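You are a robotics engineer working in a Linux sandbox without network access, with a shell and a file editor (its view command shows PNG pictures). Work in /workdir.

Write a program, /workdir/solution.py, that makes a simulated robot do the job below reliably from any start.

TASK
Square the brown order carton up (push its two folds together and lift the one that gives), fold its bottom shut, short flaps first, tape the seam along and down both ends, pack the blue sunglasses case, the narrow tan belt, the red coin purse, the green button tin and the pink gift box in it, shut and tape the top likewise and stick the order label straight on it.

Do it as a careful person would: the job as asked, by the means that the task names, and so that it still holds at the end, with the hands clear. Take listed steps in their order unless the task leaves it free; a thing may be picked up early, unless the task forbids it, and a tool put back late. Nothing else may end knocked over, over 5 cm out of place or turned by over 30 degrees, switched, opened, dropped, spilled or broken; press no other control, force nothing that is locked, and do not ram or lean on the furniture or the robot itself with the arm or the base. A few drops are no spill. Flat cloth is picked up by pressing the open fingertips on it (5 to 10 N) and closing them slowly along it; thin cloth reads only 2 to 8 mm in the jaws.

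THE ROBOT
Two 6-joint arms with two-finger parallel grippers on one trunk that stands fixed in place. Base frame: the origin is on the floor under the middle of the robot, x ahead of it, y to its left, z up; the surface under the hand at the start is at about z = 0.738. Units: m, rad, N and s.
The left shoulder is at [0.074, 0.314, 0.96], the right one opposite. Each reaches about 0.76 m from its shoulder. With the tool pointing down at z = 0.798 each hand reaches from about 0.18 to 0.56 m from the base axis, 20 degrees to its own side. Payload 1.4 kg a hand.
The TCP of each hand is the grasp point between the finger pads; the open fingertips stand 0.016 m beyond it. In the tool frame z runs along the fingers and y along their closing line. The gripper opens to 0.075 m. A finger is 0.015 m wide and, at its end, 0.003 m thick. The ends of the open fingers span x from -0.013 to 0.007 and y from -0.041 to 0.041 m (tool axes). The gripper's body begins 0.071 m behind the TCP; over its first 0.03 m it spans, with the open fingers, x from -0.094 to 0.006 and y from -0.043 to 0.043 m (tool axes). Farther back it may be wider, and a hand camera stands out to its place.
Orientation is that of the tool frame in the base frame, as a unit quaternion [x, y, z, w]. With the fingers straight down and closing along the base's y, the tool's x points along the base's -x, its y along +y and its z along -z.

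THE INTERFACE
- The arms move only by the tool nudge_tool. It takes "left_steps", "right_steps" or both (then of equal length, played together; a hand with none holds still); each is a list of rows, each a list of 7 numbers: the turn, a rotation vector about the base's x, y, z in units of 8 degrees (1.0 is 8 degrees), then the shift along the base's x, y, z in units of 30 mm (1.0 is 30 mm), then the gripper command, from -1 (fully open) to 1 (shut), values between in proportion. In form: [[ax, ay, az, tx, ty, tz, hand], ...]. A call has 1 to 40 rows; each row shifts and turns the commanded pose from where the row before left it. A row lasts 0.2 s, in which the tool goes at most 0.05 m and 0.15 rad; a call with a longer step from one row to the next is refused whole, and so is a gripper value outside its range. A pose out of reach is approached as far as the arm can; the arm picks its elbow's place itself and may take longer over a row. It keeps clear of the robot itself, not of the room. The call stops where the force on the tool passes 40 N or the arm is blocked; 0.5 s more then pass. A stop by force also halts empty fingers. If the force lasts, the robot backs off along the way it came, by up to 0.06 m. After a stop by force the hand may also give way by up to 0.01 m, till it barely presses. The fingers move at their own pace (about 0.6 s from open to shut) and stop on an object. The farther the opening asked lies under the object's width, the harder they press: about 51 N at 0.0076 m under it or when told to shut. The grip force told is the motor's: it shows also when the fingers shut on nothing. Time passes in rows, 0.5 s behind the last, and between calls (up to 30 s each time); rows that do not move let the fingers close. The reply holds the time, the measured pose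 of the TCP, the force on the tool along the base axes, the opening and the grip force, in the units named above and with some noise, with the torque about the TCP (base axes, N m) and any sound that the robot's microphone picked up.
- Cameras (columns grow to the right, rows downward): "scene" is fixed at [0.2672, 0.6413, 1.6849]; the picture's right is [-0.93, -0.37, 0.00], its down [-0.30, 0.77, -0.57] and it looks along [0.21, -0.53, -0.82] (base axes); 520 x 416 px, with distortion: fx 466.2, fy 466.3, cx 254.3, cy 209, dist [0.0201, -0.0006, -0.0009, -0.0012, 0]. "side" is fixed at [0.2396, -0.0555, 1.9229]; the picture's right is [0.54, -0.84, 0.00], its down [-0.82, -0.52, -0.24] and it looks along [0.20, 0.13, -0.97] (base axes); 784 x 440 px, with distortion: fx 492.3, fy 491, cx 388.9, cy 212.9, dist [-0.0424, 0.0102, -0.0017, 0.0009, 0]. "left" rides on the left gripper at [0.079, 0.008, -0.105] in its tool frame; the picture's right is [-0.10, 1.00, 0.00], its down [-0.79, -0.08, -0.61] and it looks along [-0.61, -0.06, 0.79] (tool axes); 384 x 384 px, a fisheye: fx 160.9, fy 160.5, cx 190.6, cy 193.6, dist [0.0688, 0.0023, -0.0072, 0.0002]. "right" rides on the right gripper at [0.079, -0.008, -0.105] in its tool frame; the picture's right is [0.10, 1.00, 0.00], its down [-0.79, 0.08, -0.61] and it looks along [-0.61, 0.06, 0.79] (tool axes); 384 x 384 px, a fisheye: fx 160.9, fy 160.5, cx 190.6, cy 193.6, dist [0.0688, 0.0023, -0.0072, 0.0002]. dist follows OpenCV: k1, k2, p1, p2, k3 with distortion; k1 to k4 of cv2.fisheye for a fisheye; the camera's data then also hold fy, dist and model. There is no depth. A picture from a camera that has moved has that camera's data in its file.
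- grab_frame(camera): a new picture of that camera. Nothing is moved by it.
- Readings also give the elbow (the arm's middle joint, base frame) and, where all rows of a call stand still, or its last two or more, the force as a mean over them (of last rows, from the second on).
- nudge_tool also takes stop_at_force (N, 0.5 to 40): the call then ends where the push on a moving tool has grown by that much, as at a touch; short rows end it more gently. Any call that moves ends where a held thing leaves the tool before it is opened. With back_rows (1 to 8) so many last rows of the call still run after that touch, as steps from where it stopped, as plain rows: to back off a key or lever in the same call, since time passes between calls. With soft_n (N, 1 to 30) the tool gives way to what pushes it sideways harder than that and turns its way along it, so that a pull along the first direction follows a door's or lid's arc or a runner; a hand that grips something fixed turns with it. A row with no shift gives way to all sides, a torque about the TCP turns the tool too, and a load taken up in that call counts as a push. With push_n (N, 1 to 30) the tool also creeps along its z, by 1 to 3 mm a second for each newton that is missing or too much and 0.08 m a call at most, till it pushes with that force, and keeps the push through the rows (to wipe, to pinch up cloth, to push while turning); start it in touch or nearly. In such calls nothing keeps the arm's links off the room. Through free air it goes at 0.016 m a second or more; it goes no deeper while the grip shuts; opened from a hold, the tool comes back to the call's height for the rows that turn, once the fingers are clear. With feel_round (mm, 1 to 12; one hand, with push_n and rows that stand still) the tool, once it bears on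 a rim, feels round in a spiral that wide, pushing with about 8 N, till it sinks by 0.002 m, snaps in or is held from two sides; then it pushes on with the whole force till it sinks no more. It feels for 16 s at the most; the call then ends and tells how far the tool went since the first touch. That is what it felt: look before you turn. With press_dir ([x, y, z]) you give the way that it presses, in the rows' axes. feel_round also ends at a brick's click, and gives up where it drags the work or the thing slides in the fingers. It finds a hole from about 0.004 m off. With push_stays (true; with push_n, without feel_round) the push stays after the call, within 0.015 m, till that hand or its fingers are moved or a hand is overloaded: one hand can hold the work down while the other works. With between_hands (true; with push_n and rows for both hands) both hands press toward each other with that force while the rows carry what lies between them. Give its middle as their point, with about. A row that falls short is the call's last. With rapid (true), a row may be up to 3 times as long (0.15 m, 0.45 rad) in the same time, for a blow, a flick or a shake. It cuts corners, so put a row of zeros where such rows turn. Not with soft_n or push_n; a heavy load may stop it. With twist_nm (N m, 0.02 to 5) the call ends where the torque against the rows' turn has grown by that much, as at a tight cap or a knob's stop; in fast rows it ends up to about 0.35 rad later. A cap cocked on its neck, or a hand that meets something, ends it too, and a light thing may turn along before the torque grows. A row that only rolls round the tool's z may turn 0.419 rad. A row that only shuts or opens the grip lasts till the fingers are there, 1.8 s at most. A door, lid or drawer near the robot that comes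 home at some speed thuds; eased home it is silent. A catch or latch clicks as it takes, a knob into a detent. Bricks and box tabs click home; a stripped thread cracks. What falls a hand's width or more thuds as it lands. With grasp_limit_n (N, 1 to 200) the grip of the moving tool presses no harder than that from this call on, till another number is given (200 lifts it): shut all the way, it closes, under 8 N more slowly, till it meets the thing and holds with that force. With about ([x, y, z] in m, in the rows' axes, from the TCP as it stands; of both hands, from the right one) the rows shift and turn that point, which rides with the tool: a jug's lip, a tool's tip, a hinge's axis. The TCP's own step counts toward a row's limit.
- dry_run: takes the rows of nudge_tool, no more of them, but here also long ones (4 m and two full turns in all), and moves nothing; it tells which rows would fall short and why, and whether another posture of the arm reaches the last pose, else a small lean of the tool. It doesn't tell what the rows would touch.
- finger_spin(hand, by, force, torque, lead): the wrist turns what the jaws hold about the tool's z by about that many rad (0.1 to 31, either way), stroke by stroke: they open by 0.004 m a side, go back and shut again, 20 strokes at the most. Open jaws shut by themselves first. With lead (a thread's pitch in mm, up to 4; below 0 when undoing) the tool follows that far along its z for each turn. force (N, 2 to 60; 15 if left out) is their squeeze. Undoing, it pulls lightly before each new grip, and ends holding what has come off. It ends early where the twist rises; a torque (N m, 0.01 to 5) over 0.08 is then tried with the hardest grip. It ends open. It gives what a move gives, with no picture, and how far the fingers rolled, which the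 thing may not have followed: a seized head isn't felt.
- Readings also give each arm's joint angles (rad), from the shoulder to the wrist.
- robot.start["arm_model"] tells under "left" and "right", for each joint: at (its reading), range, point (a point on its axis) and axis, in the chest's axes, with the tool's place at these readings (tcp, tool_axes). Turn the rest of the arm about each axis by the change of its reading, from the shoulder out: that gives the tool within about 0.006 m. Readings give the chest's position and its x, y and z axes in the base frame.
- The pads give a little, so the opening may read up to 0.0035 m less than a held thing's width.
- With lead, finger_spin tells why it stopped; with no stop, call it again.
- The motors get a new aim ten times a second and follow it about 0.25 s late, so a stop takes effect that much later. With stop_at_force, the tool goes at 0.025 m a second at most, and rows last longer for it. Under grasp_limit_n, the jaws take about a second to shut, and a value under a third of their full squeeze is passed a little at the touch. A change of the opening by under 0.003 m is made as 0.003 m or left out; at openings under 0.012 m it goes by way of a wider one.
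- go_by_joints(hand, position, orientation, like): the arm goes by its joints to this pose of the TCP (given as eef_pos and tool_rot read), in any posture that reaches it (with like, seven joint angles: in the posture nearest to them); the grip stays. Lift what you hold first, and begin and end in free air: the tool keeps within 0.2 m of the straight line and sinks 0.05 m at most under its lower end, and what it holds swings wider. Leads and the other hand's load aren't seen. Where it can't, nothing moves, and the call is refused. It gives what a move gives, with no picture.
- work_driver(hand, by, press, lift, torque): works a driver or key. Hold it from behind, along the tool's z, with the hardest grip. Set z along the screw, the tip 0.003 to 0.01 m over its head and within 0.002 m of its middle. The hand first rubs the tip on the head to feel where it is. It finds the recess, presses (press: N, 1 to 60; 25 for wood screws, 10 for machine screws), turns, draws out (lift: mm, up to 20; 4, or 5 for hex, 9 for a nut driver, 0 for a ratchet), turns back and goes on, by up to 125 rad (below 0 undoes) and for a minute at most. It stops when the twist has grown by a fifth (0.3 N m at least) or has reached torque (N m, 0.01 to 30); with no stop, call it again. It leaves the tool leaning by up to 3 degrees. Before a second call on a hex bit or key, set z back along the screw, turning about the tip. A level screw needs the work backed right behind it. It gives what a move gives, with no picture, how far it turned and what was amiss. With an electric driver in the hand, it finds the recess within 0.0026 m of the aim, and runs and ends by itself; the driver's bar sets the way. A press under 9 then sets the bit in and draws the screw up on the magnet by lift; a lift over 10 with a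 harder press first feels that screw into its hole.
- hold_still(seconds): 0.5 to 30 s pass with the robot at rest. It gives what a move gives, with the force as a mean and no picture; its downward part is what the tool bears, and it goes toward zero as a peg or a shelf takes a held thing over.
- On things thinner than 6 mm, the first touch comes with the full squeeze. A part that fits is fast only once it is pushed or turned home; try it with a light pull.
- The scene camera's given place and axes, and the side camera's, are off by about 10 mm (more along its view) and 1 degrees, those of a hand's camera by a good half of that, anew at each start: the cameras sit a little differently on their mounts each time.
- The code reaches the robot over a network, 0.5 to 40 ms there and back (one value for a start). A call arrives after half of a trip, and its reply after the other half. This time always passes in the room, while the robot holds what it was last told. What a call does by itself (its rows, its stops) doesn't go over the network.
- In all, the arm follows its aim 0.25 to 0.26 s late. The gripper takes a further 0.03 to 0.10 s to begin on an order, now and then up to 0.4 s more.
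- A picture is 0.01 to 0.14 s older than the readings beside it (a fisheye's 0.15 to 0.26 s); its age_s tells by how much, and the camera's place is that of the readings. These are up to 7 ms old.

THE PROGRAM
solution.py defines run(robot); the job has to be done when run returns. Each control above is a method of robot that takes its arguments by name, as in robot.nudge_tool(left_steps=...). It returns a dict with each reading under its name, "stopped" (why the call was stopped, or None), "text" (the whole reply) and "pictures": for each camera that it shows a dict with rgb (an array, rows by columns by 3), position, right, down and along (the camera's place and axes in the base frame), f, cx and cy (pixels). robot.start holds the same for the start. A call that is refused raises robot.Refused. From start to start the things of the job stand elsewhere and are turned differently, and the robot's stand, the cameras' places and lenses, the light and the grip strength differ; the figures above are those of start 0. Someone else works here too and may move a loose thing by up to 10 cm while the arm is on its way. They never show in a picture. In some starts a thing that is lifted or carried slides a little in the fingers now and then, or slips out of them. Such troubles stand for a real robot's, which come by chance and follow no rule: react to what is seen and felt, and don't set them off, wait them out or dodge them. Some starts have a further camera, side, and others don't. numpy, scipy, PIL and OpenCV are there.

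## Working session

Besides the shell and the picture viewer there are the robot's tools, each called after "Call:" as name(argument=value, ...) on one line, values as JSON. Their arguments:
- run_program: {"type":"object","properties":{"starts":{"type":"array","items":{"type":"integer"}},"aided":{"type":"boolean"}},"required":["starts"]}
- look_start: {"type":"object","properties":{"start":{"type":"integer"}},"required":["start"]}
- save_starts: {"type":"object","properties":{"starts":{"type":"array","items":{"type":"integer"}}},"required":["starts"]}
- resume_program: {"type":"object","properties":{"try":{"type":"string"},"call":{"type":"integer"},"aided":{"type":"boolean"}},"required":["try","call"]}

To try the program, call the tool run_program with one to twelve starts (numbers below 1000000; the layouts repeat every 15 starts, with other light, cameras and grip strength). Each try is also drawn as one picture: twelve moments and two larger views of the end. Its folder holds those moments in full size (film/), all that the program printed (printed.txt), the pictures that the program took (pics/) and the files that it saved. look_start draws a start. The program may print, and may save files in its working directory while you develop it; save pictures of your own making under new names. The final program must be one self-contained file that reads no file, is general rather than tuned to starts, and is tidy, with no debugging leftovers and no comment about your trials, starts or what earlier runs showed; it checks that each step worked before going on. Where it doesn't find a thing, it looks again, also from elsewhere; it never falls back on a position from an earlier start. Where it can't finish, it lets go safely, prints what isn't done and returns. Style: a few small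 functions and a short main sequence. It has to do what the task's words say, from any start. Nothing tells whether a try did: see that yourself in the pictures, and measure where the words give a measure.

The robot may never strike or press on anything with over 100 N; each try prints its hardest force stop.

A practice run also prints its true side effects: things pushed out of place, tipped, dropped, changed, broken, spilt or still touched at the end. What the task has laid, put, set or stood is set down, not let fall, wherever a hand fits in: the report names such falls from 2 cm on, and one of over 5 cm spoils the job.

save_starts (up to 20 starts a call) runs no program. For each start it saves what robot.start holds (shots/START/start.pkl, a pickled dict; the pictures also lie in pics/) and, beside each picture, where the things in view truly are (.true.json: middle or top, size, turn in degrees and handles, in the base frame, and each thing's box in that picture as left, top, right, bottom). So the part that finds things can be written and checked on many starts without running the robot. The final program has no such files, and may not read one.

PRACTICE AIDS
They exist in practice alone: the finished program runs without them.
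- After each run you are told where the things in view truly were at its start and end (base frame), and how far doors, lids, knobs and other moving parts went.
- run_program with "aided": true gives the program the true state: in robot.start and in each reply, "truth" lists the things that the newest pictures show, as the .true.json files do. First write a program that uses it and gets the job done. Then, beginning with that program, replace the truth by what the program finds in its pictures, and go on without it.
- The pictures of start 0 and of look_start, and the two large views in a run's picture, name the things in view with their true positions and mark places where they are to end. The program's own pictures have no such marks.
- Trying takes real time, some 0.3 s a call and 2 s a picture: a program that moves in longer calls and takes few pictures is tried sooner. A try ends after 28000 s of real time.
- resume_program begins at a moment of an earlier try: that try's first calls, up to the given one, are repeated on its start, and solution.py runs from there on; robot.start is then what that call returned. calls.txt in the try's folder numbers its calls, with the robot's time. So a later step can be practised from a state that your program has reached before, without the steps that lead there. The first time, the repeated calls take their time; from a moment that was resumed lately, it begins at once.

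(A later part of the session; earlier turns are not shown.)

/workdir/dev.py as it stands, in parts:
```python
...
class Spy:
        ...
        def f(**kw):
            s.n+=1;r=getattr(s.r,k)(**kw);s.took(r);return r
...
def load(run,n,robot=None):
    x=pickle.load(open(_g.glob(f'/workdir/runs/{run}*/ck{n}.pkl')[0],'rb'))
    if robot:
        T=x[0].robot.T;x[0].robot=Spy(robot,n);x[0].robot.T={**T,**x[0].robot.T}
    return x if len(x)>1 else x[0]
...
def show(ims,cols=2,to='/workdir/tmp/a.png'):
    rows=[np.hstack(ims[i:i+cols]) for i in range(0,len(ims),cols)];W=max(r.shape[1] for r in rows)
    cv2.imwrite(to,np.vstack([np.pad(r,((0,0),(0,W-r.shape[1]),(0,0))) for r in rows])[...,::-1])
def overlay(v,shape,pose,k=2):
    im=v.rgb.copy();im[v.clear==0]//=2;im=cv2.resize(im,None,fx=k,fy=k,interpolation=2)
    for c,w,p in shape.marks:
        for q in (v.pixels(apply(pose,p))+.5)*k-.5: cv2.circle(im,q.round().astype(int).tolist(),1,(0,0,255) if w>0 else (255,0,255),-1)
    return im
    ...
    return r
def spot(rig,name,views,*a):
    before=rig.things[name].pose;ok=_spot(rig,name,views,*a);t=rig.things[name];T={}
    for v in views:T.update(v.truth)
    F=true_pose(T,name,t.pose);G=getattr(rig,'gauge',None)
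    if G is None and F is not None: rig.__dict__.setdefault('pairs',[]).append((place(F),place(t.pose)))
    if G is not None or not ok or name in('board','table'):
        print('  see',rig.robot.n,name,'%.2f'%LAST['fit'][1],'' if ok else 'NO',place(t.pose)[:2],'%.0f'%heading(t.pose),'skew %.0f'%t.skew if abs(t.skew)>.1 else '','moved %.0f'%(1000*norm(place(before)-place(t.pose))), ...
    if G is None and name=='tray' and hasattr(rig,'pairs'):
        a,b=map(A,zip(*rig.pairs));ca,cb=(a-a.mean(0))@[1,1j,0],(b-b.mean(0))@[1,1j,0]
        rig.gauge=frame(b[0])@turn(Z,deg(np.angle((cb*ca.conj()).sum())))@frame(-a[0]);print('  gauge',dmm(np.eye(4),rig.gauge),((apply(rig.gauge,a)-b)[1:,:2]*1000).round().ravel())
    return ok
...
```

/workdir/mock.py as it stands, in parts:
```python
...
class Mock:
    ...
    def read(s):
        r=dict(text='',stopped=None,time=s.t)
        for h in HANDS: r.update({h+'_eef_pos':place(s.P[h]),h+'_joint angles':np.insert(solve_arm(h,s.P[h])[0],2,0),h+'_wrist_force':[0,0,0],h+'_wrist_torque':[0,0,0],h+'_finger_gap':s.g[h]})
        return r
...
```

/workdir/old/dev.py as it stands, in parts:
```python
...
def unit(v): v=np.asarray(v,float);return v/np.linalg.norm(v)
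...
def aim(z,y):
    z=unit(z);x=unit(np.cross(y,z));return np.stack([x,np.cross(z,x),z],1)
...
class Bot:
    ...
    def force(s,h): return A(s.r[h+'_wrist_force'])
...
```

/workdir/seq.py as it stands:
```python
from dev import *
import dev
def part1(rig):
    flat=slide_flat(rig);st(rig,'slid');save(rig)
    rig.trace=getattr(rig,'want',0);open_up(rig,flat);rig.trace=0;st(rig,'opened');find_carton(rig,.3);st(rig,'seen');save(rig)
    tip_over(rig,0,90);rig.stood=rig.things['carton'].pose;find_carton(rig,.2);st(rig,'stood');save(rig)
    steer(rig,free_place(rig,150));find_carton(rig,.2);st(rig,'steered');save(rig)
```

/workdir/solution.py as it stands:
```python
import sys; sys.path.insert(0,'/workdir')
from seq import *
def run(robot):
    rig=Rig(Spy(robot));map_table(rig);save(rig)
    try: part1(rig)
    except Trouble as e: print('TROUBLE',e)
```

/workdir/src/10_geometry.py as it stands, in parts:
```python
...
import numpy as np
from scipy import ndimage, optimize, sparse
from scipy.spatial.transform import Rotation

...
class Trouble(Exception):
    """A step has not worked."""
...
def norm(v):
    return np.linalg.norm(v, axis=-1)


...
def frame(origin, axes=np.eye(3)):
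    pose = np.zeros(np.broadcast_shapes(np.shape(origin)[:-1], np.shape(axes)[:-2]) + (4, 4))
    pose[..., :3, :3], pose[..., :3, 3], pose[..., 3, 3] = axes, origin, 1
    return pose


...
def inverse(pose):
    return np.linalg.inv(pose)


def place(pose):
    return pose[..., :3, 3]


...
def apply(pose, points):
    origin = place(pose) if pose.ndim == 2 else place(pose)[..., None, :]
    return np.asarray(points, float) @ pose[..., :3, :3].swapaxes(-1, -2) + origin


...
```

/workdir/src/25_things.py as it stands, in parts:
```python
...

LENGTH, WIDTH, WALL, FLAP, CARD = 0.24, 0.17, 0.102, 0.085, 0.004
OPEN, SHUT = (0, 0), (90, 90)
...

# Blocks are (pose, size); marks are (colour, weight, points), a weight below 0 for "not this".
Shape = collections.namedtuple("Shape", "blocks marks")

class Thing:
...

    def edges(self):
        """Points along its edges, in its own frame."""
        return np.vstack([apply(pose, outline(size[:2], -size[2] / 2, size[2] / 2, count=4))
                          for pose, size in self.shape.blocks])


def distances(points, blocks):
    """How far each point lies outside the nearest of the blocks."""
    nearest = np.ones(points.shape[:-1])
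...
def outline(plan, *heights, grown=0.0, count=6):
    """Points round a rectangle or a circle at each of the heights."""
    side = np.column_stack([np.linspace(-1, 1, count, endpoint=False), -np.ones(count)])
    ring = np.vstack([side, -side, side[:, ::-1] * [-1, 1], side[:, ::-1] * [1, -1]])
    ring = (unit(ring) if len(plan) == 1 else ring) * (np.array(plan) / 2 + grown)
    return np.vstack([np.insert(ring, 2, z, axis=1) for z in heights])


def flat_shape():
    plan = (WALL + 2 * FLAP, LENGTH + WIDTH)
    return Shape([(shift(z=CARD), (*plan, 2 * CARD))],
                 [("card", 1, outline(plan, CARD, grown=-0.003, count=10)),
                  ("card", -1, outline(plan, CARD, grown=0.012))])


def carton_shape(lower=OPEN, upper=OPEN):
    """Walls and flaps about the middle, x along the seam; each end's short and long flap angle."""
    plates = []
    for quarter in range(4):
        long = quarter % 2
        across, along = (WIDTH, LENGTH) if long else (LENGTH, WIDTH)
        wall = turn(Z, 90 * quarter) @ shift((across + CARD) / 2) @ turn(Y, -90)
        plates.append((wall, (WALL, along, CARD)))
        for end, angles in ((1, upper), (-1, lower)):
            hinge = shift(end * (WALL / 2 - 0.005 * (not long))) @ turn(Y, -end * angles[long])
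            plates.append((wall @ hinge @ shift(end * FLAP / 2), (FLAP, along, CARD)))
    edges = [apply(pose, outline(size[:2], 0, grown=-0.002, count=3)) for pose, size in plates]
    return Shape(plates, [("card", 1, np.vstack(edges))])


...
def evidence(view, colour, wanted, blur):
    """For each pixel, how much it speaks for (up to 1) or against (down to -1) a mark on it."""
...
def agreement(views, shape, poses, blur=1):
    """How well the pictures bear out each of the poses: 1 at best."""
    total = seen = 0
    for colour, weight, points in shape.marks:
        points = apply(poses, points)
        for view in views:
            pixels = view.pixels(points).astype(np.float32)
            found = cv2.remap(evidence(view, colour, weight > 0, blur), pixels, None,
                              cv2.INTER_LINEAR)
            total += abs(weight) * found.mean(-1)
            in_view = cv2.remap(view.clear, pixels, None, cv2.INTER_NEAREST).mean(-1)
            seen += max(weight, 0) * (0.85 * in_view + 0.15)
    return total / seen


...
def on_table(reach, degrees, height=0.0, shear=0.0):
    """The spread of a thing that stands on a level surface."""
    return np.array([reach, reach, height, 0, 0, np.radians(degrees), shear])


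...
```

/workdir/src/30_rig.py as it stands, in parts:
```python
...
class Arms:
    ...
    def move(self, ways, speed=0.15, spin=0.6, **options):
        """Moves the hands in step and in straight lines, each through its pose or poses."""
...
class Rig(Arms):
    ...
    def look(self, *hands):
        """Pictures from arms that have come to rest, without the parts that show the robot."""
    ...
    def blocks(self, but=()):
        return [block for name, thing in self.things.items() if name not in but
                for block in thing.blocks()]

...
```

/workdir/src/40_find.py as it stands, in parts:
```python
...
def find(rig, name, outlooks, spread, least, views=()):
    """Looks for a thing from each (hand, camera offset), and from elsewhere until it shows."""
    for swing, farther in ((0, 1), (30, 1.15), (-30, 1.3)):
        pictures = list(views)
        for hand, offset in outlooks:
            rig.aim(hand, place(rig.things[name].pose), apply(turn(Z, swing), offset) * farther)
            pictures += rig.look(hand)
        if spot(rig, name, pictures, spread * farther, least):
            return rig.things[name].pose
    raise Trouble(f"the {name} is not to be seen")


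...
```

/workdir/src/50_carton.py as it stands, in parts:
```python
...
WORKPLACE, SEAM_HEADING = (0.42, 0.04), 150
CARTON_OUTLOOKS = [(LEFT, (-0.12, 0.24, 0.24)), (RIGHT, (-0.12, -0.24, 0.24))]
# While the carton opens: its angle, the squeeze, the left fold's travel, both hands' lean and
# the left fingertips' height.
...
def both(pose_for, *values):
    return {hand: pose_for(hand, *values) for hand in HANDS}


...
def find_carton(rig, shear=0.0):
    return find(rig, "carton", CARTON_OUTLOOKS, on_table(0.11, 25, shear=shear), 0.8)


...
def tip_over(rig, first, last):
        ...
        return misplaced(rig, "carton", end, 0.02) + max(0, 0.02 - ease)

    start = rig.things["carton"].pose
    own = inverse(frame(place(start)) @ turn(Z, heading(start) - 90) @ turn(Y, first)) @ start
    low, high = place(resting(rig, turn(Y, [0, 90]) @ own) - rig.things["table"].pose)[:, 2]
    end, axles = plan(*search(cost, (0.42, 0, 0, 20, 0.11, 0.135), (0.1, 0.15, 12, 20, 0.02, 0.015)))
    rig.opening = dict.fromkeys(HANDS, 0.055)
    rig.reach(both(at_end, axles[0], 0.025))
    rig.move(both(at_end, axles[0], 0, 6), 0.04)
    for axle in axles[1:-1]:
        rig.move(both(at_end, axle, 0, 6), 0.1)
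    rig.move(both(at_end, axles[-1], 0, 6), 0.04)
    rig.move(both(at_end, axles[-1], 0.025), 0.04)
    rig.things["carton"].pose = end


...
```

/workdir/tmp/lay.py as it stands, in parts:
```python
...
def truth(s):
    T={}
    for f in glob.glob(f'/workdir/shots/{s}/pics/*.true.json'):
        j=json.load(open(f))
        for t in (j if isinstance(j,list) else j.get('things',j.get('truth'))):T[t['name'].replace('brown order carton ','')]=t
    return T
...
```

View /workdir/tmp/a.png

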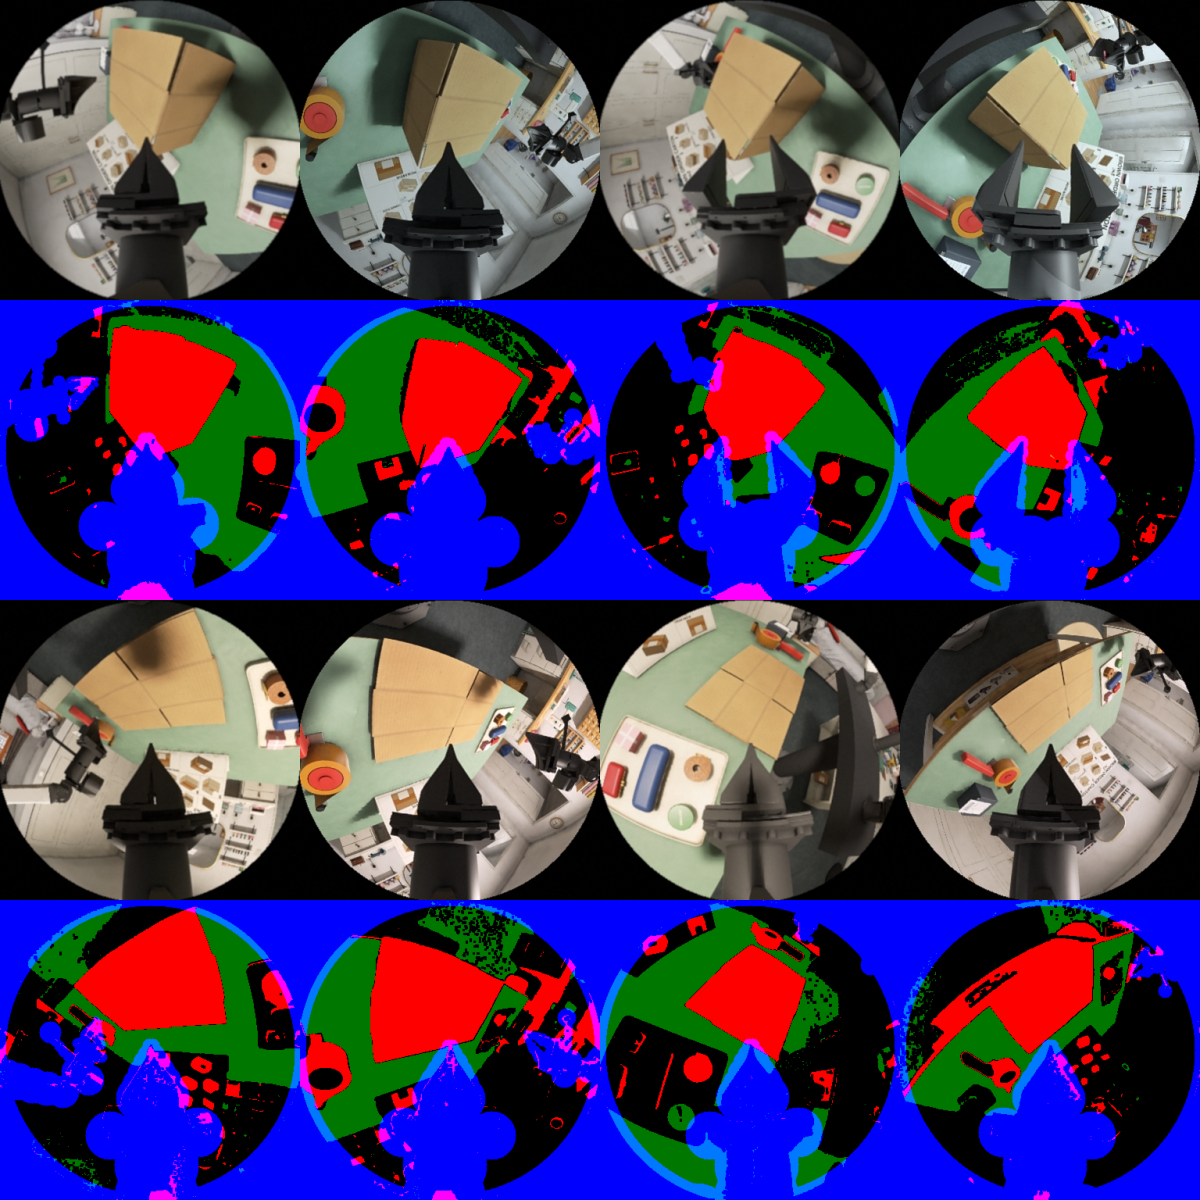

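```bash
cd /workdir && cat > ed.py <<'E'
"""tiny editing helpers"""
import glob
def path(k): return k if '.' in k else glob.glob(f'/workdir/src/{k}*')[0]
def rep(k,*pairs):
    p=path(k);s=open(p).read()
    for a,b in zip(pairs[::2],pairs[1::2]):
        assert a in s,(p,a);s=s.replace(a,b)
    open(p,'w').write(s)
def cut(k,start,end,new):
    p=path(k);s=open(p).read();a=s.index(start);b=s.index(end,a+1) if end else len(s)
    open(p,'w').write(s[:a]+new+s[b:])
E
python3 - <<'E'
from ed import *
rep('10',"from scipy import ndimage, optimize, sparse\n","from scipy import ndimage, sparse\nfrom scipy.spatial import ConvexHull\n")
rep('25','''# Blocks are (pose, size); marks are (colour, weight, points), a weight below 0 for "not this".
''','''# Blocks are (pose, size). Marks are (colour, weight, points), a weight below 0 for "not this";
# marks on edges also have the normals of both faces, and count only where they are the outline.
''','''def flat_shape():''','''def contour_marks(colour, blocks):
    """Marks just within and just beyond the outer edges of blocks."""
    hull = ConvexHull(edge_points(blocks, 1))
    normals, found = hull.equations[:, :3], []
    for (face, corner), neighbour in np.ndenumerate(hull.neighbors):
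        if face < neighbour and normals[face] @ normals[neighbour] < 0.95:
            a, b = hull.points[np.delete(hull.simplices[face], corner)]
            found += [(point, normals[face], normals[neighbour])
                      for point in np.linspace(a, b, 2 + int(norm(b - a) / 0.04))[1:-1]
                      if distances(point, blocks) < 0.003]
    points, *faces = np.swapaxes(found, 0, 1)
    return [(colour, weight, points + beyond * unit(sum(faces)), *faces)
            for weight, beyond in ((1, -0.003), (-1, 0.005))]


def flat_shape():''','''    edges = [apply(pose, outline(size[:2], 0, grown=-0.002, count=3)) for pose, size in plates]
    return Shape(plates, [("card", 1, np.vstack(edges))])''','''    return Shape(plates, contour_marks("card", plates))''',
'''    def edges(self):
        """Points along its edges, in its own frame."""
        return np.vstack([apply(pose, outline(size[:2], -size[2] / 2, size[2] / 2, count=4))
                          for pose, size in self.shape.blocks])
''','''    def edges(self):
        return edge_points(self.shape.blocks, 4)


def edge_points(blocks, count):
    return np.vstack([apply(pose, outline(size[:2], -size[2] / 2, size[2] / 2, count=count))
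                      for pose, size in blocks])
''')
cut('25','    for colour, weight, points in shape.marks:','    return total / seen','''    for colour, weight, points, *faces in shape.marks:
        for view in views:
            pixels = view.pixels(apply(poses, points)).astype(np.float32)
            found = cv2.remap(evidence(view, colour, weight > 0, blur), pixels, None,
                              cv2.INTER_LINEAR)
            in_view = 0.15 + 0.85 * cv2.remap(view.clear, pixels, None, cv2.INTER_NEAREST)
            if faces:
                sight = apply(inverse(poses), place(view.pose)[None]) - points
                counts = dot(sight, faces[0]) * dot(sight, faces[1]) < 0
                found, in_view = found * counts, in_view * counts
            total += abs(weight) * found.mean(-1)
            seen += max(weight, 0) * in_view.mean(-1)
''')
rep('25','total = seen = 0','total, seen = 0, 1e-9')
cut('40','    for swing, farther in','    raise Trouble(f"the {name} is not','''    for stray in (0, 0.06, 0.1):
        pictures = list(views)
        for hand, offset in outlooks:
            offset = offset + stray * RANDOM.uniform((0, -1, 0), 1)
            rig.aim(hand, place(rig.things[name].pose), offset)
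            pictures += rig.look(hand)
        if spot(rig, name, pictures, spread * (1 + 3 * stray), least):
            return rig.things[name].pose
''')
rep('50','CARTON_OUTLOOKS = [(LEFT, (-0.12, 0.24, 0.24)), (RIGHT, (-0.12, -0.24, 0.24))]\n','',
'''    return find(rig, "carton", CARTON_OUTLOOKS, on_table(0.11, 25, shear=shear), 0.8)''',
'''    above = 0.38 - place(rig.things["carton"].pose - rig.things["table"].pose)[2]
    outlooks = [(hand, (-0.11, 0.25 * SIDE[hand], above)) for hand in HANDS]
    return find(rig, "carton", outlooks, on_table(0.11, 25, shear=shear), 0.55)''')
cut('50','    rig.move(both(at_end, axles[0], 0, 6), 0.04)','    rig.move(both(at_end, axles[-1], 0.025)','''    beyond = 0.0
    for axle in axles:
        squeeze = 0
        while squeeze < 4.5:
            if beyond < -0.015:
                raise Trouble("the carton is not between the hands")
            rig.move(both(at_end, axle, beyond, 7), 0.07)
            squeeze = (rig.force(LEFT) - rig.force(RIGHT))[1] / 2
            beyond += 0.0004 * (squeeze - 7)
''')
rep('dev.py','''    for c,w,p in shape.marks:
''','''    for c,w,p,*f in shape.marks:
        if f: d=apply(inverse(pose),place(v.pose))-p;p=p[dot(d,f[0])*dot(d,f[1])<0]
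''')
E
cat > tmp/s.py <<'E'
from dev import *
import dev
ims=[]
for run,ck,ns in(('056_start17',82,(79,82)),('056_start21',88,(85,88)),('056_start17',101,(98,101)),('056_start17',82,(98,101))):
    V=[view(run,n) for n in ns];rig=load(run,ck);c=rig.things['carton'];c.shape=carton_shape();t=time.time();print(len(c.shape.marks[0][2]))
    spot(rig,'carton',V,on_table(.11,25,shear=.3),.3);print(time.time()-t,V[0].truth['left wall']['now'])
    ims+=[overlay(v,c.shape,c.pose)[:500,100:660] for v in V]
show(ims[:4],2)
E
./py tmp/s.py
```

```text
84
  see 82 carton 0.63  [0.41  0.012] 88 skew 6 moved 6 err [2 2 1] [-1.   0.  -0.3]
0.261077880859375 83.6
84
  see 88 carton 0.71  [0.428 0.144] 87 skew 6 moved 3 err [-1  1  0] [-1.   0.  -0.6]
0.26527857780456543 83.8
84
  see 101 carton 0.44  [0.398 0.027] 103 skew 16 moved 17 err [-14   1  47] [ 11.  -89.4   8.1]
0.25409603118896484 89.6
84
  see 82 carton 0.72  [0.411 0.026] 95 skew 2 moved 16 err [-1  1  0] [-1.  -0.1  3.2]
0.25536179542541504 89.6
```

View /workdir/tmp/a.png

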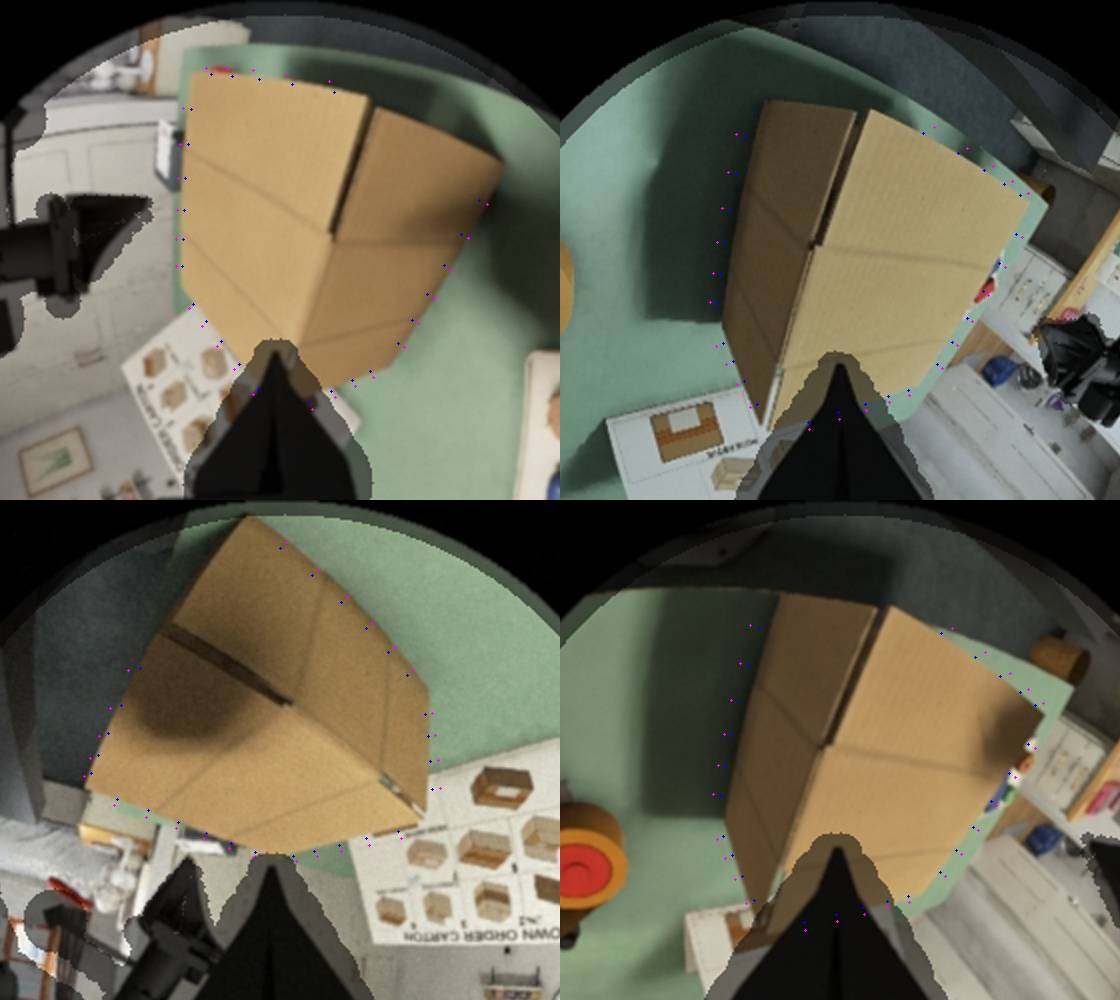

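```bash
cd /workdir && python3 - <<'E'
from ed import *
rep('25','0.102, 0.085, 0.004','0.102, 0.085, 0.003','(WALL, along, CARD)','(WALL, along + CARD, CARD)','(FLAP, along, CARD)','(FLAP, along + CARD, CARD)',
'contour_marks("card", plates))','contour_marks("card", plates, normal) for normal in (X, Y))',
'    plates = []\n','    short_sides, long_sides = plates = [], []\n','plates.append','plates[long].append',
'''    return Shape(plates, contour_marks("card", plates, normal) for normal in (X, Y))''','''    return Shape(short_sides + long_sides,
                 contour_marks("card", short_sides) + contour_marks("card", long_sides))''')
rep('dev.py',"def spot(rig,name,views,*a):","def spot(rig,name,views,*a):\n    if not views: return True")
rep('tmp/s.py','c.shape,c.pose)',"c.shape,LAST['fit'][0])")
E
./py tmp/s.py
```

```text
40
  see 82 carton 0.73  [0.409 0.01 ] 89 skew 7 moved 7 err [0 0 1] [-1.   0.   0.6]
0.2727241516113281 83.6
40
  see 88 carton 0.76  [0.426 0.145] 88 skew 6 moved 5 err [-3  2  0] [-1.  0. -0.]
0.2726709842681885 83.8
40
  see 101 carton 0.40  [0.417 0.032] 114 skew 22 moved 35 err [ 5  6 47] [ 19.1 -88.4  16.3]
0.2645840644836426 89.6
40
  see 82 carton 0.74  [0.412 0.027] 93 skew 1 moved 16 err [0 1 0] [-1.  -0.   0.7]
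0.2563354969024658 89.6
```

Call:
run_program(starts=[17,21,28], aided=true)

```text
start 17: the program ran to its end; ended at 184 s after 107 calls; force stops 0; side effects: none; picture: runs/057_start17/film.png
truly, at the start (base frame, m): brown order carton middle [0.393, 0.117, 0.738], turned -79.0 degrees; blue sunglasses case middle [0.454, 0.428, 0.757], turned 132.0 degrees; brown order carton inside top [0.349, 0.109, 0.824], turned -79.0 degrees; narrow tan belt middle [0.422, 0.337, 0.754], turned 129.0 degrees; red coin purse middle [0.495, 0.513, 0.752], turned 134.0 degrees; green button tin middle [0.359, 0.415, 0.751], turned 149.0 degrees; pink gift box middle [0.555, 0.439, 0.755], turned 123.0 degrees; order label middle [0.429, -0.47, 0.811], turned -97.0 degrees; brown order carton back bottom flap middle [0.332, -0.067, 0.747], turned to 0.0 degrees (shut 90.0, open 0.0); brown order carton front bottom flap middle [0.301, 0.099, 0.738], turned to 0.0 degrees (shut 90.0, open 0.0); brown order carton left bottom flap middle [0.298, 0.135, 0.744], turned to 0.0 degrees (shut 90.0, open 0.0); brown order carton back wall middle [0.425, -0.05, 0.747], turned to 178.0 degrees (shut 90.0, open 0.0); brown order carton left wall middle [0.387, 0.151, 0.744], turned to 2.0 degrees (shut 90.0, open 0.0); brown order carton back top flap middle [0.517, -0.033, 0.747], turned to 0.0 degrees (shut 90.0, open 0.0); brown order carton front top flap middle [0.486, 0.134, 0.738], turned to 0.0 degrees (shut 90.0, open 0.0); brown order carton left top flap middle [0.475, 0.168, 0.744], turned to 0.0 degrees (shut 90.0, open 0.0)
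truly, at the end (base frame, m): brown order carton middle [0.379, -0.024, 0.872], turned -30.0 degrees; blue sunglasses case middle [0.454, 0.428, 0.757], turned 132.0 degrees; brown order carton inside top [0.422, 0.052, 0.917], turned -30.0 degrees; narrow tan belt middle [0.422, 0.337, 0.754], turned 129.0 degrees; red coin purse middle [0.495, 0.513, 0.752], turned 134.0 degrees; green button tin middle [0.359, 0.415, 0.751], turned 149.0 degrees; pink gift box middle [0.555, 0.439, 0.755], turned 123.0 degrees; order label middle [0.429, -0.47, 0.811], turned -97.0 degrees; brown order carton left bottom flap middle [0.326, 0.106, 0.962], turned to 0.0 degrees (shut 90.0, open 0.0); brown order carton front bottom flap middle [0.379, -0.024, 0.966], turned to 0.1 degrees (shut 90.0, open 0.0); brown order carton left wall middle [0.326, 0.106, 0.872], turned to 81.7 degrees (shut 90.0, open 0.0); brown order carton back bottom flap middle [0.485, 0.114, 0.966], turned to 0.0 degrees (shut 90.0, open 0.0); brown order carton right bottom flap middle [0.537, -0.016, 0.962], turned to -0.0 degrees (shut 90.0, open 0.0); brown order carton back wall middle [0.485, 0.114, 0.872], turned to 98.3 degrees (shut 90.0, open 0.0); brown order carton left top flap middle [0.326, 0.106, 0.782], turned to -0.0 degrees (shut 90.0, open 0.0); brown order carton right wall middle [0.537, -0.015, 0.872], turned to 81.7 degrees (shut 90.0, open 0.0)
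truly, parts that move: brown order carton back bottom flap turns from 90 (shut) to 0 (open) degrees: 0 at the start, 0 to 0 on the way, 0 at the end; brown order carton front bottom flap turns from 90 (shut) to 0 (open) degrees: 0 at the start, 0 to 0.1 on the way, 0.1 at the end; brown order carton left bottom flap turns from 90 (shut) to 0 (open) degrees: 0 at the start, 0 to 0 on the way, 0 at the end; brown order carton back wall turns from 90 (shut) to 0 (open) degrees: 178 at the start, 45 to 178 on the way, 98.3 at the end; brown order carton left wall turns from 90 (shut) to 0 (open) degrees: 2 at the start, 2 to 135 on the way, 81.7 at the end; brown order carton back top flap turns from 90 (shut) to 0 (open) degrees: 0 at the start, 0 to 0.1 on the way, 0.1 at the end; brown order carton front top flap turns from 90 (shut) to 0 (open) degrees: 0 at the start, 0 to 0.4 on the way, 0.4 at the end; brown order carton left top flap turns from 90 (shut) to 0 (open) degrees: 0 at the start, 0 to 0 on the way, -0 at the end
  see 32 table 0.66  [0.213 0.   ] -2  moved 37 
  see 32 board 0.84  [ 0.658 -0.063] -1  moved 112 
  gauge [-8 -1  0] [ 0.   0.  -1.1] [ 3. -5. -2. -3.  0.  2.]
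CK 32 t=31
  see 38 carton 0.84  [0.404 0.025] 10  moved 1 err [1 0 0] [0.  0.  1.1]
  see 50 carton 0.82  [0.412 0.009] -1  moved 10 err [-1 -3  0] [0.  0.  0.6]
50 slid L[ 2  0 -1] R[ 1  0 -1] | lw=2 [0.419, 0.105, 0.738] -90.0 0
CK 50 t=69
70 opened L[ 0  0 -2] R[4 1 1] | lw=93 [0.416, 0.011, 0.738] -91.0 0
  see 76 carton 0.75  [0.409 0.008] 90 skew -2 moved 5 err [ 1  0 -1] [-1.   0.   1.2]
76 seen L[2 1 0] R[2 1 1] | lw=93 [0.416, 0.011, 0.738] -91.0 0
CK 76 t=132
  see 96 carton 0.75  [0.43  0.013] 94  moved 4 err [2 0 0] [ 0. -0.  2.]
96 stood L[2 1 0] R[ 1  0 -1] | lw=89 [0.348, 0.016, 0.872] -86.0 90
CK 96 t=161
  see 107 carton 0.81  [0.428 0.042] 146 skew 4 moved 8 err [3 7 0] [ 0.   0.  -1.8]
107 steered L[-1  0  0] R[1 0 1] | lw=81 [0.379, -0.024, 0.872] -30.0 90
CK 107 t=184

start 21: the program ran to its end; ended at 233 s after 131 calls; force stops 0; side effects: none; picture: runs/057_start21/film.png
truly, at the start (base frame, m): brown order carton middle [0.425, 0.238, 0.742], turned -64.0 degrees; blue sunglasses case middle [0.5, 0.589, 0.761], turned 24.0 degrees; brown order carton inside top [0.385, 0.218, 0.829], turned -64.0 degrees; narrow tan belt middle [0.423, 0.647, 0.758], turned 21.0 degrees; red coin purse middle [0.568, 0.524, 0.756], turned 26.0 degrees; green button tin middle [0.516, 0.684, 0.756], turned 41.0 degrees; pink gift box middle [0.48, 0.489, 0.759], turned 15.0 degrees; order label middle [0.55, -0.355, 0.815], turned -52.0 degrees; brown order carton back bottom flap middle [0.415, 0.044, 0.752], turned to 0.0 degrees (shut 90.0, open 0.0); brown order carton front bottom flap middle [0.34, 0.197, 0.742], turned to 0.0 degrees (shut 90.0, open 0.0); brown order carton left bottom flap middle [0.329, 0.23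, 0.749], turned to 0.0 degrees (shut 90.0, open 0.0); brown order carton back wall middle [0.499, 0.085, 0.752], turned to 178.0 degrees (shut 90.0, open 0.0); brown order carton left wall middle [0.409, 0.269, 0.749], turned to 2.0 degrees (shut 90.0, open 0.0); cream picking tray middle [0.501, 0.587, 0.746], turned 21.0 degrees; brown order carton back top flap middle [0.584, 0.126, 0.752], turned to 0.0 degrees (shut 90.0, open 0.0); brown order carton front top flap middle [0.509, 0.279, 0.742], turned to 0.0 degrees (shut 90.0, open 0.0)
truly, at the end (base frame, m): brown order carton middle [0.353, -0.024, 0.877], turned -35.0 degrees; blue sunglasses case middle [0.5, 0.589, 0.761], turned 24.0 degrees; brown order carton inside top [0.402, 0.048, 0.921], turned -35.0 degrees; narrow tan belt middle [0.423, 0.647, 0.758], turned 21.0 degrees; red coin purse middle [0.568, 0.524, 0.756], turned 26.0 degrees; green button tin middle [0.516, 0.684, 0.756], turned 41.0 degrees; pink gift box middle [0.48, 0.489, 0.759], turned 15.0 degrees; order label middle [0.55, -0.355, 0.815], turned -52.0 degrees; brown order carton front bottom flap middle [0.353, -0.024, 0.97], turned to 0.2 degrees (shut 90.0, open 0.0); brown order carton left bottom flap middle [0.309, 0.112, 0.967], turned to 0.0 degrees (shut 90.0, open 0.0); brown order carton right bottom flap middle [0.509, -0.026, 0.967], turned to 0.0 degrees (shut 90.0, open 0.0); brown order carton back bottom flap middle [0.464, 0.11, 0.97], turned to 0.0 degrees (shut 90.0, open 0.0); brown order carton left wall middle [0.309, 0.112, 0.877], turned to 84.6 degrees (shut 90.0, open 0.0); brown order carton back wall middle [0.464, 0.11, 0.877], turned to 95.4 degrees (shut 90.0, open 0.0); brown order carton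 right wall middle [0.509, -0.026, 0.877], turned to 84.6 degrees (shut 90.0, open 0.0); brown order carton left top flap middle [0.309, 0.112, 0.787], turned to 1.3 degrees (shut 90.0, open 0.0)
truly, parts that move: brown order carton back bottom flap turns from 90 (shut) to 0 (open) degrees: 0 at the start, 0 to 0 on the way, 0 at the end; brown order carton front bottom flap turns from 90 (shut) to 0 (open) degrees: 0 at the start, 0 to 0.2 on the way, 0.2 at the end; brown order carton left bottom flap turns from 90 (shut) to 0 (open) degrees: 0 at the start, 0 to 0 on the way, 0 at the end; brown order carton back wall turns from 90 (shut) to 0 (open) degrees: 178 at the start, 45 to 178 on the way, 95.4 at the end; brown order carton left wall turns from 90 (shut) to 0 (open) degrees: 2 at the start, 2 to 135 on the way, 84.6 at the end; brown order carton back top flap turns from 90 (shut) to 0 (open) degrees: 0 at the start, 0 to 0.1 on the way, 0.1 at the end; brown order carton front top flap turns from 90 (shut) to 0 (open) degrees: 0 at the start, 0 to 0.7 on the way, 0.6 at the end; brown order carton left top flap turns from 90 (shut) to 0 (open) degrees: 0 at the start, 0 to 2.1 on the way, 1.3 at the end
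  see 32 table 0.71  [0.297 0.   ] 8  moved 47 
  see 32 board 0.80  [0.723 0.173] -2  moved 175 
  gauge [12 -8  8] [0.  0.  2.5] [ 9.  0.  2. -7.  5. -0.]
CK 32 t=31
  see 38 carton 0.81  [0.467 0.173] 29  moved 1 err [1 0 0] [0.  0.  0.4]
  see 50 carton 0.88  [0.426 0.14 ] -5  moved 20 err [-4  0  0] [ 0.   0.  -0.1]
  see 62 carton 0.89  [0.424 0.139] -4  moved 17 err [-4 -1  0] [ 0.   0.  -0.3]
  see 74 carton 0.88  [0.419 0.143] -2  moved 13 err [-7  2  0] [ 0.   0.  -0.2]
74 slid L[ 0  0 -2] R[ 1  1 -1] | lw=2 [0.425, 0.216, 0.742] -94.0 0
CK 74 t=107
95 opened L[-1  0  0] R[2 3 0] | lw=82 [0.418, 0.139, 0.742] -94.0 0
  see 101 carton 0.79  [0.417 0.136] 89 skew 8 moved 9 err [-6 -2  0] [-1.   0.   0.1]
101 seen L[1 0 0] R[3 1 1] | lw=82 [0.418, 0.139, 0.742] -94.0 0
CK 101 t=174
  see 120 carton 0.71  [ 0.381 -0.006] 88 skew 1 moved 7 err [-1  3 -1] [-0.  -0.   0.6]
120 stood L[0 0 0] R[ 1 -1 -1] | lw=91 [0.282, -0.013, 0.877] -94.0 90
CK 120 t=208
  see 131 carton 0.76  [0.418 0.057] 147 skew 6 moved 4 err [ 0  5 -1] [ 0.   0.  -0.1]
131 steered L[ 1  0 -1] R[1 0 0] | lw=84 [0.353, -0.024, 0.877] -35.0 90
CK 131 t=233

start 28: the program ran to its end; ended at 208 s after 118 calls; force stops 0; side effects: none; picture: runs/057_start28/film.png
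truly, at the start (base frame, m): blue sunglasses case middle [0.588, 0.422, 0.768], turned 101.0 degrees; brown order carton inside top [0.482, 0.123, 0.836], turned -92.0 degrees; narrow tan belt middle [0.514, 0.36, 0.765], turned 98.0 degrees; red coin purse middle [0.667, 0.474, 0.763], turned 103.0 degrees; green button tin middle [0.499, 0.459, 0.763], turned 118.0 degrees; pink gift box middle [0.681, 0.38, 0.766], turned 92.0 degrees; order label middle [0.55, -0.449, 0.822], turned -92.0 degrees; brown order carton back bottom flap middle [0.428, -0.045, 0.759], turned to 0.0 degrees (shut 90.0, open 0.0); brown order carton right bottom flap middle [0.431, -0.081, 0.752], turned to -0.0 degrees (shut 90.0, open 0.0); brown order carton front bottom flap middle [0.433, 0.124, 0.749], turned to 0.0 degrees (shut 90.0, open 0.0); brown order carton left bottom flap middle [0.438, 0.159, 0.756], turned to 0.0 degrees (shut 90.0, open 0.0); brown order carton back wall middle [0.522, -0.048, 0.759], turned to 178.0 degrees (shut 90.0, open 0.0); brown order carton right wall middle [0.521, -0.083, 0.752], turned to 2.0 degrees (shut 90.0, open 0.0); brown order carton left wall middle [0.527, 0.157, 0.756], turned to 2.0 degrees (shut 90.0, open 0.0); brown order carton back top flap middle [0.616, -0.05, 0.759], turned to 0.0 degrees (shut 90.0, open 0.0); brown order carton right top flap middle [0.611, -0.085, 0.752], turned to -0.0 degrees (shut 90.0, open 0.0)
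truly, at the end (base frame, m): brown order carton middle [0.426, -0.031, 0.884], turned -30.0 degrees; blue sunglasses case middle [0.588, 0.422, 0.768], turned 101.0 degrees; brown order carton inside top [0.469, 0.044, 0.928], turned -30.0 degrees; narrow tan belt middle [0.514, 0.36, 0.765], turned 98.0 degrees; red coin purse middle [0.667, 0.474, 0.763], turned 103.0 degrees; green button tin middle [0.499, 0.459, 0.763], turned 118.0 degrees; pink gift box middle [0.681, 0.38, 0.766], turned 92.0 degrees; order label middle [0.55, -0.449, 0.822], turned -92.0 degrees; brown order carton front bottom flap middle [0.426, -0.03, 0.978], turned to 0.5 degrees (shut 90.0, open 0.0); brown order carton left bottom flap middle [0.37, 0.102, 0.974], turned to -0.0 degrees (shut 90.0, open 0.0); brown order carton right bottom flap middle [0.581, -0.021, 0.974], turned to 0.0 degrees (shut 90.0, open 0.0); brown order carton back bottom flap middle [0.526, 0.111, 0.978], turned to 0.0 degrees (shut 90.0, open 0.0); brown order carton left wall middle [0.37, 0.102, 0.884], turned to 84.7 degrees (shut 90.0, open 0.0); brown order carton back wall middle [0.526, 0.111, 0.884], turned to 95.3 degrees (shut 90.0, open 0.0); brown order carton right wall middle [0.581, -0.021, 0.884], turned to 84.7 degrees (shut 90.0, open 0.0); brown order carton left top flap middle [0.37, 0.102, 0.794], turned to -0.0 degrees (shut 90.0, open 0.0)
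truly, parts that move: brown order carton back bottom flap turns from 90 (shut) to 0 (open) degrees: 0 at the start, 0 to 0 on the way, 0 at the end; brown order carton right bottom flap turns from 90 (shut) to 0 (open) degrees: -0 at the start, -0 to -0 on the way, 0 at the end; brown order carton front bottom flap turns from 90 (shut) to 0 (open) degrees: 0 at the start, 0 to 0.6 on the way, 0.5 at the end; brown order carton left bottom flap turns from 90 (shut) to 0 (open) degrees: 0 at the start, 0 to 0 on the way, -0 at the end; brown order carton back wall turns from 90 (shut) to 0 (open) degrees: 178 at the start, 45 to 178 on the way, 95.3 at the end; brown order carton right wall turns from 90 (shut) to 0 (open) degrees: 2 at the start, 2 to 135 on the way, 84.7 at the end; brown order carton left wall turns from 90 (shut) to 0 (open) degrees: 2 at the start, 2 to 135 on the way, 84.7 at the end; brown order carton back top flap turns from 90 (shut) to 0 (open) degrees: 0 at the start, 0 to 1 on the way, 1 at the end
  see 32 table 0.84  [0.358 0.   ] -3  moved 108 
  see 32 board 0.80  [0.8   0.008] -2  moved 51 
  gauge [3 7 1] [ 0.   0.  -1.6] [ 3. -0. -1. -4.  1. -0.]
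CK 32 t=31
  see 38 carton 0.92  [0.525 0.029] -3  moved 4 
  see 50 carton 0.86  [0.501 0.034] -2  moved 30 
  see 62 carton 0.84  [0.491 0.036] 0  moved 19 
62 slid L[2 1 1] R[ 2 -2  0] | lw=2   
CK 62 t=91
82 opened L[ 0  1 -1] R[ 0  0 -1] | lw=86   
  see 88 carton 0.89  [0.487 0.034] 87 skew 4 moved 5 err [-4 -2 -1] [-1.   0.1  1.2]
88 seen L[1 0 0] R[3 0 1] | lw=86 [0.487, 0.048, 0.749] -92.0 0
CK 88 t=155
  see 107 carton 0.77  [0.431 0.01 ] 89 skew -2 moved 4 err [ 0 -2 -1] [-0.  -0.   1.5]
107 stood L[ 0 -2 -1] R[ 1  0 -1] | lw=90 [0.341, 0.016, 0.884] -89.0 90
CK 107 t=183
  see 118 carton 0.77  [0.481 0.036] 147 skew 5 moved 5 err [ 0  3 -1] [ 0.   0.  -0.5]
118 steered L[ 0 -2  0] R[2 0 1] | lw=84 [0.426, -0.031, 0.884] -30.0 90
CK 118 t=208
```

```bash
cd /workdir && ls runs/057_start17 | head -20; grep -l "" runs/0*/solution.py 2>/dev/null | head -3; for r in runs/0{28..48}_start4; do echo "== $r $(tail -n 3 $r/printed.txt | cut -c1-130 | tr '\n' '~')"; done
```

```text
calls.txt
ck107.pkl
ck32.pkl
ck50.pkl
ck76.pkl
ck96.pkl
film
film.png
log.pkl
pics
printed.txt
solution.py
v
runs/002_start12/solution.py
runs/003_start12/solution.py
runs/004_start4/solution.py
== runs/028_start4 chest position: [-0.0001, -0.0001, 0.9602]~chest axes: [[1.0, 0.0, 0.0], [0.0, 1.0, 0.0], [0.0, 0.0, 1.0]]~stops so far: 1, the hardest at 40 N~
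== runs/029_start4 95 (45, 35) L e[1 0 1] F[-2  1  2] R e[ 3  4 -7] F[ 0 -3 -2] | ltf=1 lw=76 rw=76 [0.411, 0.04, 0.756] -90.0 7~98 sq L e[5 5 0] F[-1 14  4] R e[ 8 -1  0] F[ -2 -14   3] | ltf=1 lw=88 rw=88 [0.418, 0.037, 0.741] -90.0 0~101 (25, 15) L e[ 2  2 -4] F[-1  2 -1] R e[ 8  1 -4] F[ 1 -4 -1] | ltf=1 lw=75 rw=75 [0.433, 0.033, 0.761] -86.0 9~
== runs/030_start4 89 (27, 27, 0.02, 0.01) L e[ 2  3 -4] F[-2  8 -1] R e[ 7  1 -5] F[-3 -9  0] | ltf=1 lw=89 rw=89 [0.403, 0.024, 0.827] -89.0 32~     [-0.091  0.55   1.997  0.056  0.321  1.374] [ 0.021  0.541  2.079 -0.262  0.407  1.733]~90 (26, 26, 0, 0.01) L e[ 2 -1 -4] F[1 2 0] R e[ 4  3 -4] F[ 1 -2 -2] | ltf=1 lw=73 rw=73 [0.428, 0.031, 0.769] -87.0 13~
== runs/031_start4 113 sq L e[-1  6  0] F[0 1 1] R e[  6 -12   3] F[1 0 1] | ltf=1 lw=86 rtf=1 rw=86 [0.386, 0.023, 0.741] -87.0 0~114 (0, 0) L e[2 5 0] F[ 0  0 -2] R e[  6 -12   5] F[ 0 -1  2] | ltf=1 lw=86 rtf=1 rw=86 [0.386, 0.023, 0.741] -87.0 0~[258.2 259.4]~
== runs/032_start4 99 45 L e[ 0 -2  1] F[-1  2  1] R e[ 3  4 -6] F[-1 -2 -2] | ltf=1 lw=79 rw=79 [0.384, 0.048, 0.744] -89.0 2~
== runs/033_start4 90 27.3 L e[ 1  0 -4] F[-1  0 -1] R e[ 4  3 -6] F[-1 -1 -1] | ltf=1 lw=69 rw=69 [0.413, 0.034, 0.776] -79.0 15~[0.06, -0.05, 0.03] [-0.07, -0.03, -0.03]~
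== runs/034_start4 5 7 [0.31, -0.01, -0.11];15 18 [0.25, -0.03, -0.15];5 9 [0.28, 0.0, -0.15];15 19 [0.27, -0.01, -0.23];5 10 [0.34, 0.01, -0.11];15 ~
== runs/035_start4  [ 0.    -0.    -1.     0.876]~ [ 0.     0.     0.     1.   ]]~CK 108~
== runs/036_start4 125 back | fbf=-1 lbf=66 lw=87 rbf=66 rw=87 [0.334, 0.004, 0.876] -89.0 90~127 later | fbf=-1 lbf=66 lw=87 rbf=66 rw=87 [0.334, 0.004, 0.876] -89.0 90~CK 127~
== runs/037_start4 137 45 L e[27  5  5] F[12  7  6] R e[-7  8  7] F[-13  -8  14] | bbf=16 btf=2 fbf=25 lbf=85 lw=89 rbf=82 rw=89 [0.338, -0.005, 0.87~138 60 L e[42  8 15] F[14 12 12] R e[-8  8 14] F[-14 -12  16] | bbf=20 btf=7 fbf=28 lbf=85 lw=89 rbf=83 rw=89 [0.347, -0.009, 0.87~CK 139~
== runs/038_start4 140 90 L e[ 8 -4 10] F[4 2 5] R e[-3  9 10] F[-4  1  3] | bbf=74 fbf=75 lbf=94 lw=87 rbf=94 rw=87 [0.328, 0.001, 0.876] -80.0 90~141 95 L e[ 7 -4 11] F[3 1 6] R e[-2  9 10] F[-2  1  3] | bbf=78 fbf=79 lbf=94 lw=87 rbf=94 rw=87 [0.328, 0.001, 0.876] -80.0 90~CK 142~
== runs/039_start4 155 grip e [3 5 2] [ 0 -1  0] F [-1  0  3] T [0.  0.2 0. ] gap 21.8~156 lift e [ 2  0 -4] [-2  0  0] F [-1  0 -5] T [-0.2 -0.  -0. ] gap 21.8~CK 157~
== runs/040_start4     rig.swing({RIGHT:tape(S,g,-.24,.03,20)});rig.move({RIGHT:tape(S,g,-.16,-.05,8)});rol(rig,S,g,'free');snap(rig,'scene');print(r~                                                                                                                                 ~~KeyError: 'red tape gun'~
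== runs/041_start4 170 (-0.12, 0.012, 12, 0, -4) [  -6. -117.    2.] axis [-1.   -0.02  0.04] lam 12 F [-2. -0. -4.] L [-2. -0. 12.] bbf=90 fbf=90 lb~171 (-0.08, 0.012, 15, 0, -5) [ -7. -82.   2.] axis [-1.   -0.02  0.04] lam 16 F [-1. -1. -3.] L [-1.  1. 13.] bbf=90 fbf=90 lbf=9~CK 174~
== runs/042_start4 176 a [ -6. -41.   2.] axis [-1.   -0.03  0.04] lam 16 F [-2. -3. -5.] L [1. 0. 9.] bbf=90 fbf=90 lbf=94 ltf=1 lw=87 rbf=94 [0.329~177 b [-6. -1.  2.] axis [-1.   -0.02  0.04] lam 19 F [-2. -3. -3.] L [1. 0. 9.] bbf=90 fbf=90 lbf=94 ltf=1 lw=87 rbf=94 [0.329, 0~CK 181~
== runs/043_start4   # 187 ['heard: rip']~187 c [-7. 30. -1.] axis [-1.    0.    0.05] lam 23 F [-2. -3.  6.] L [ 2. -2.  5.] bbf=90 fbf=90 lbf=94 ltf=1 lw=92 rbf=94 [0.36,~CK 189~
== runs/044_start4 197 (0.06, 0.04, 5) [ 2. 63. 40.] axis [-1.   -0.02  0.  ] lam 5 F [ 2.  5. -2.] L [-0. -0.  7.] bbf=90 fbf=90 lbf=94 ltf=1 lw=92 ~199 (0.06, 0.04, -10) [ 3. 65. 40.] axis [-1.   -0.02 -0.  ] lam -10 F [ 1.  0. -4.] L [ 0. -0.  6.] bbf=90 fbf=90 lbf=94 ltf=1 lw~201 (0.06, 0.07, -10) [ 4. 65. 72.] axis [-1.   -0.02 -0.01] lam -10 F [-1. -1. -6.] L [ 0. -1.  7.] bbf=90 fbf=90 lbf=94 ltf=1 lw~
== runs/045_start4 201 (0.148, -0.04, 5) [  3. 148.  29.] axis [-1.   -0.    0.01] lam 0 F [ 1.  2. -4.] L [ 1. -0. -1.] bbf=90 fbf=90 lbf=94 ltf=1 l~  # 203 ['heard: snap']~203 (0.18, -0.04, 5) [  4. 179.  32.] axis [-1.   -0.01 -0.  ] lam 0 F [-1. -2. -6.] L [-1. -1. -0.] bbf=90 fbf=90 lbf=94 ltf=1 lw~
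== runs/046_start4 214 (0.17, -0.04, 0) [  5. 178. -35.] lam -1 F [-2. -3. -5.] [0.364, -0.074, 0.876]~  # 215 ['heard: snap']~215 (0.19, -0.04, 0) [  6. 196. -35.] lam -1 F [-2. -3. -6.] [0.364, -0.074, 0.876]~
== runs/047_start4 38 up e [0 1 0] [1 0 0] F [ 0  0 -1] T [ 0. -0.  0.] gap 0.1~{'name': 'order label', 'centre': [0.431, -0.491, 0.884], 'size': [0.076, 0.114, 0.0], 'yaw': -75.0, 'tilt': 42, 'foot_top_z': [0.~CK 39~
== runs/048_start4 ([0.428, -0.073, 0.78], -71.0, 44, [0.753, 0.807])~55 end e [ 1 -2  1] [0 0 0] F [ 1  1 -2] T [-0. -0. -0.] gap 8.2~([0.429, -0.073, 0.78], -71.0, 41, [0.753, 0.808])~
```

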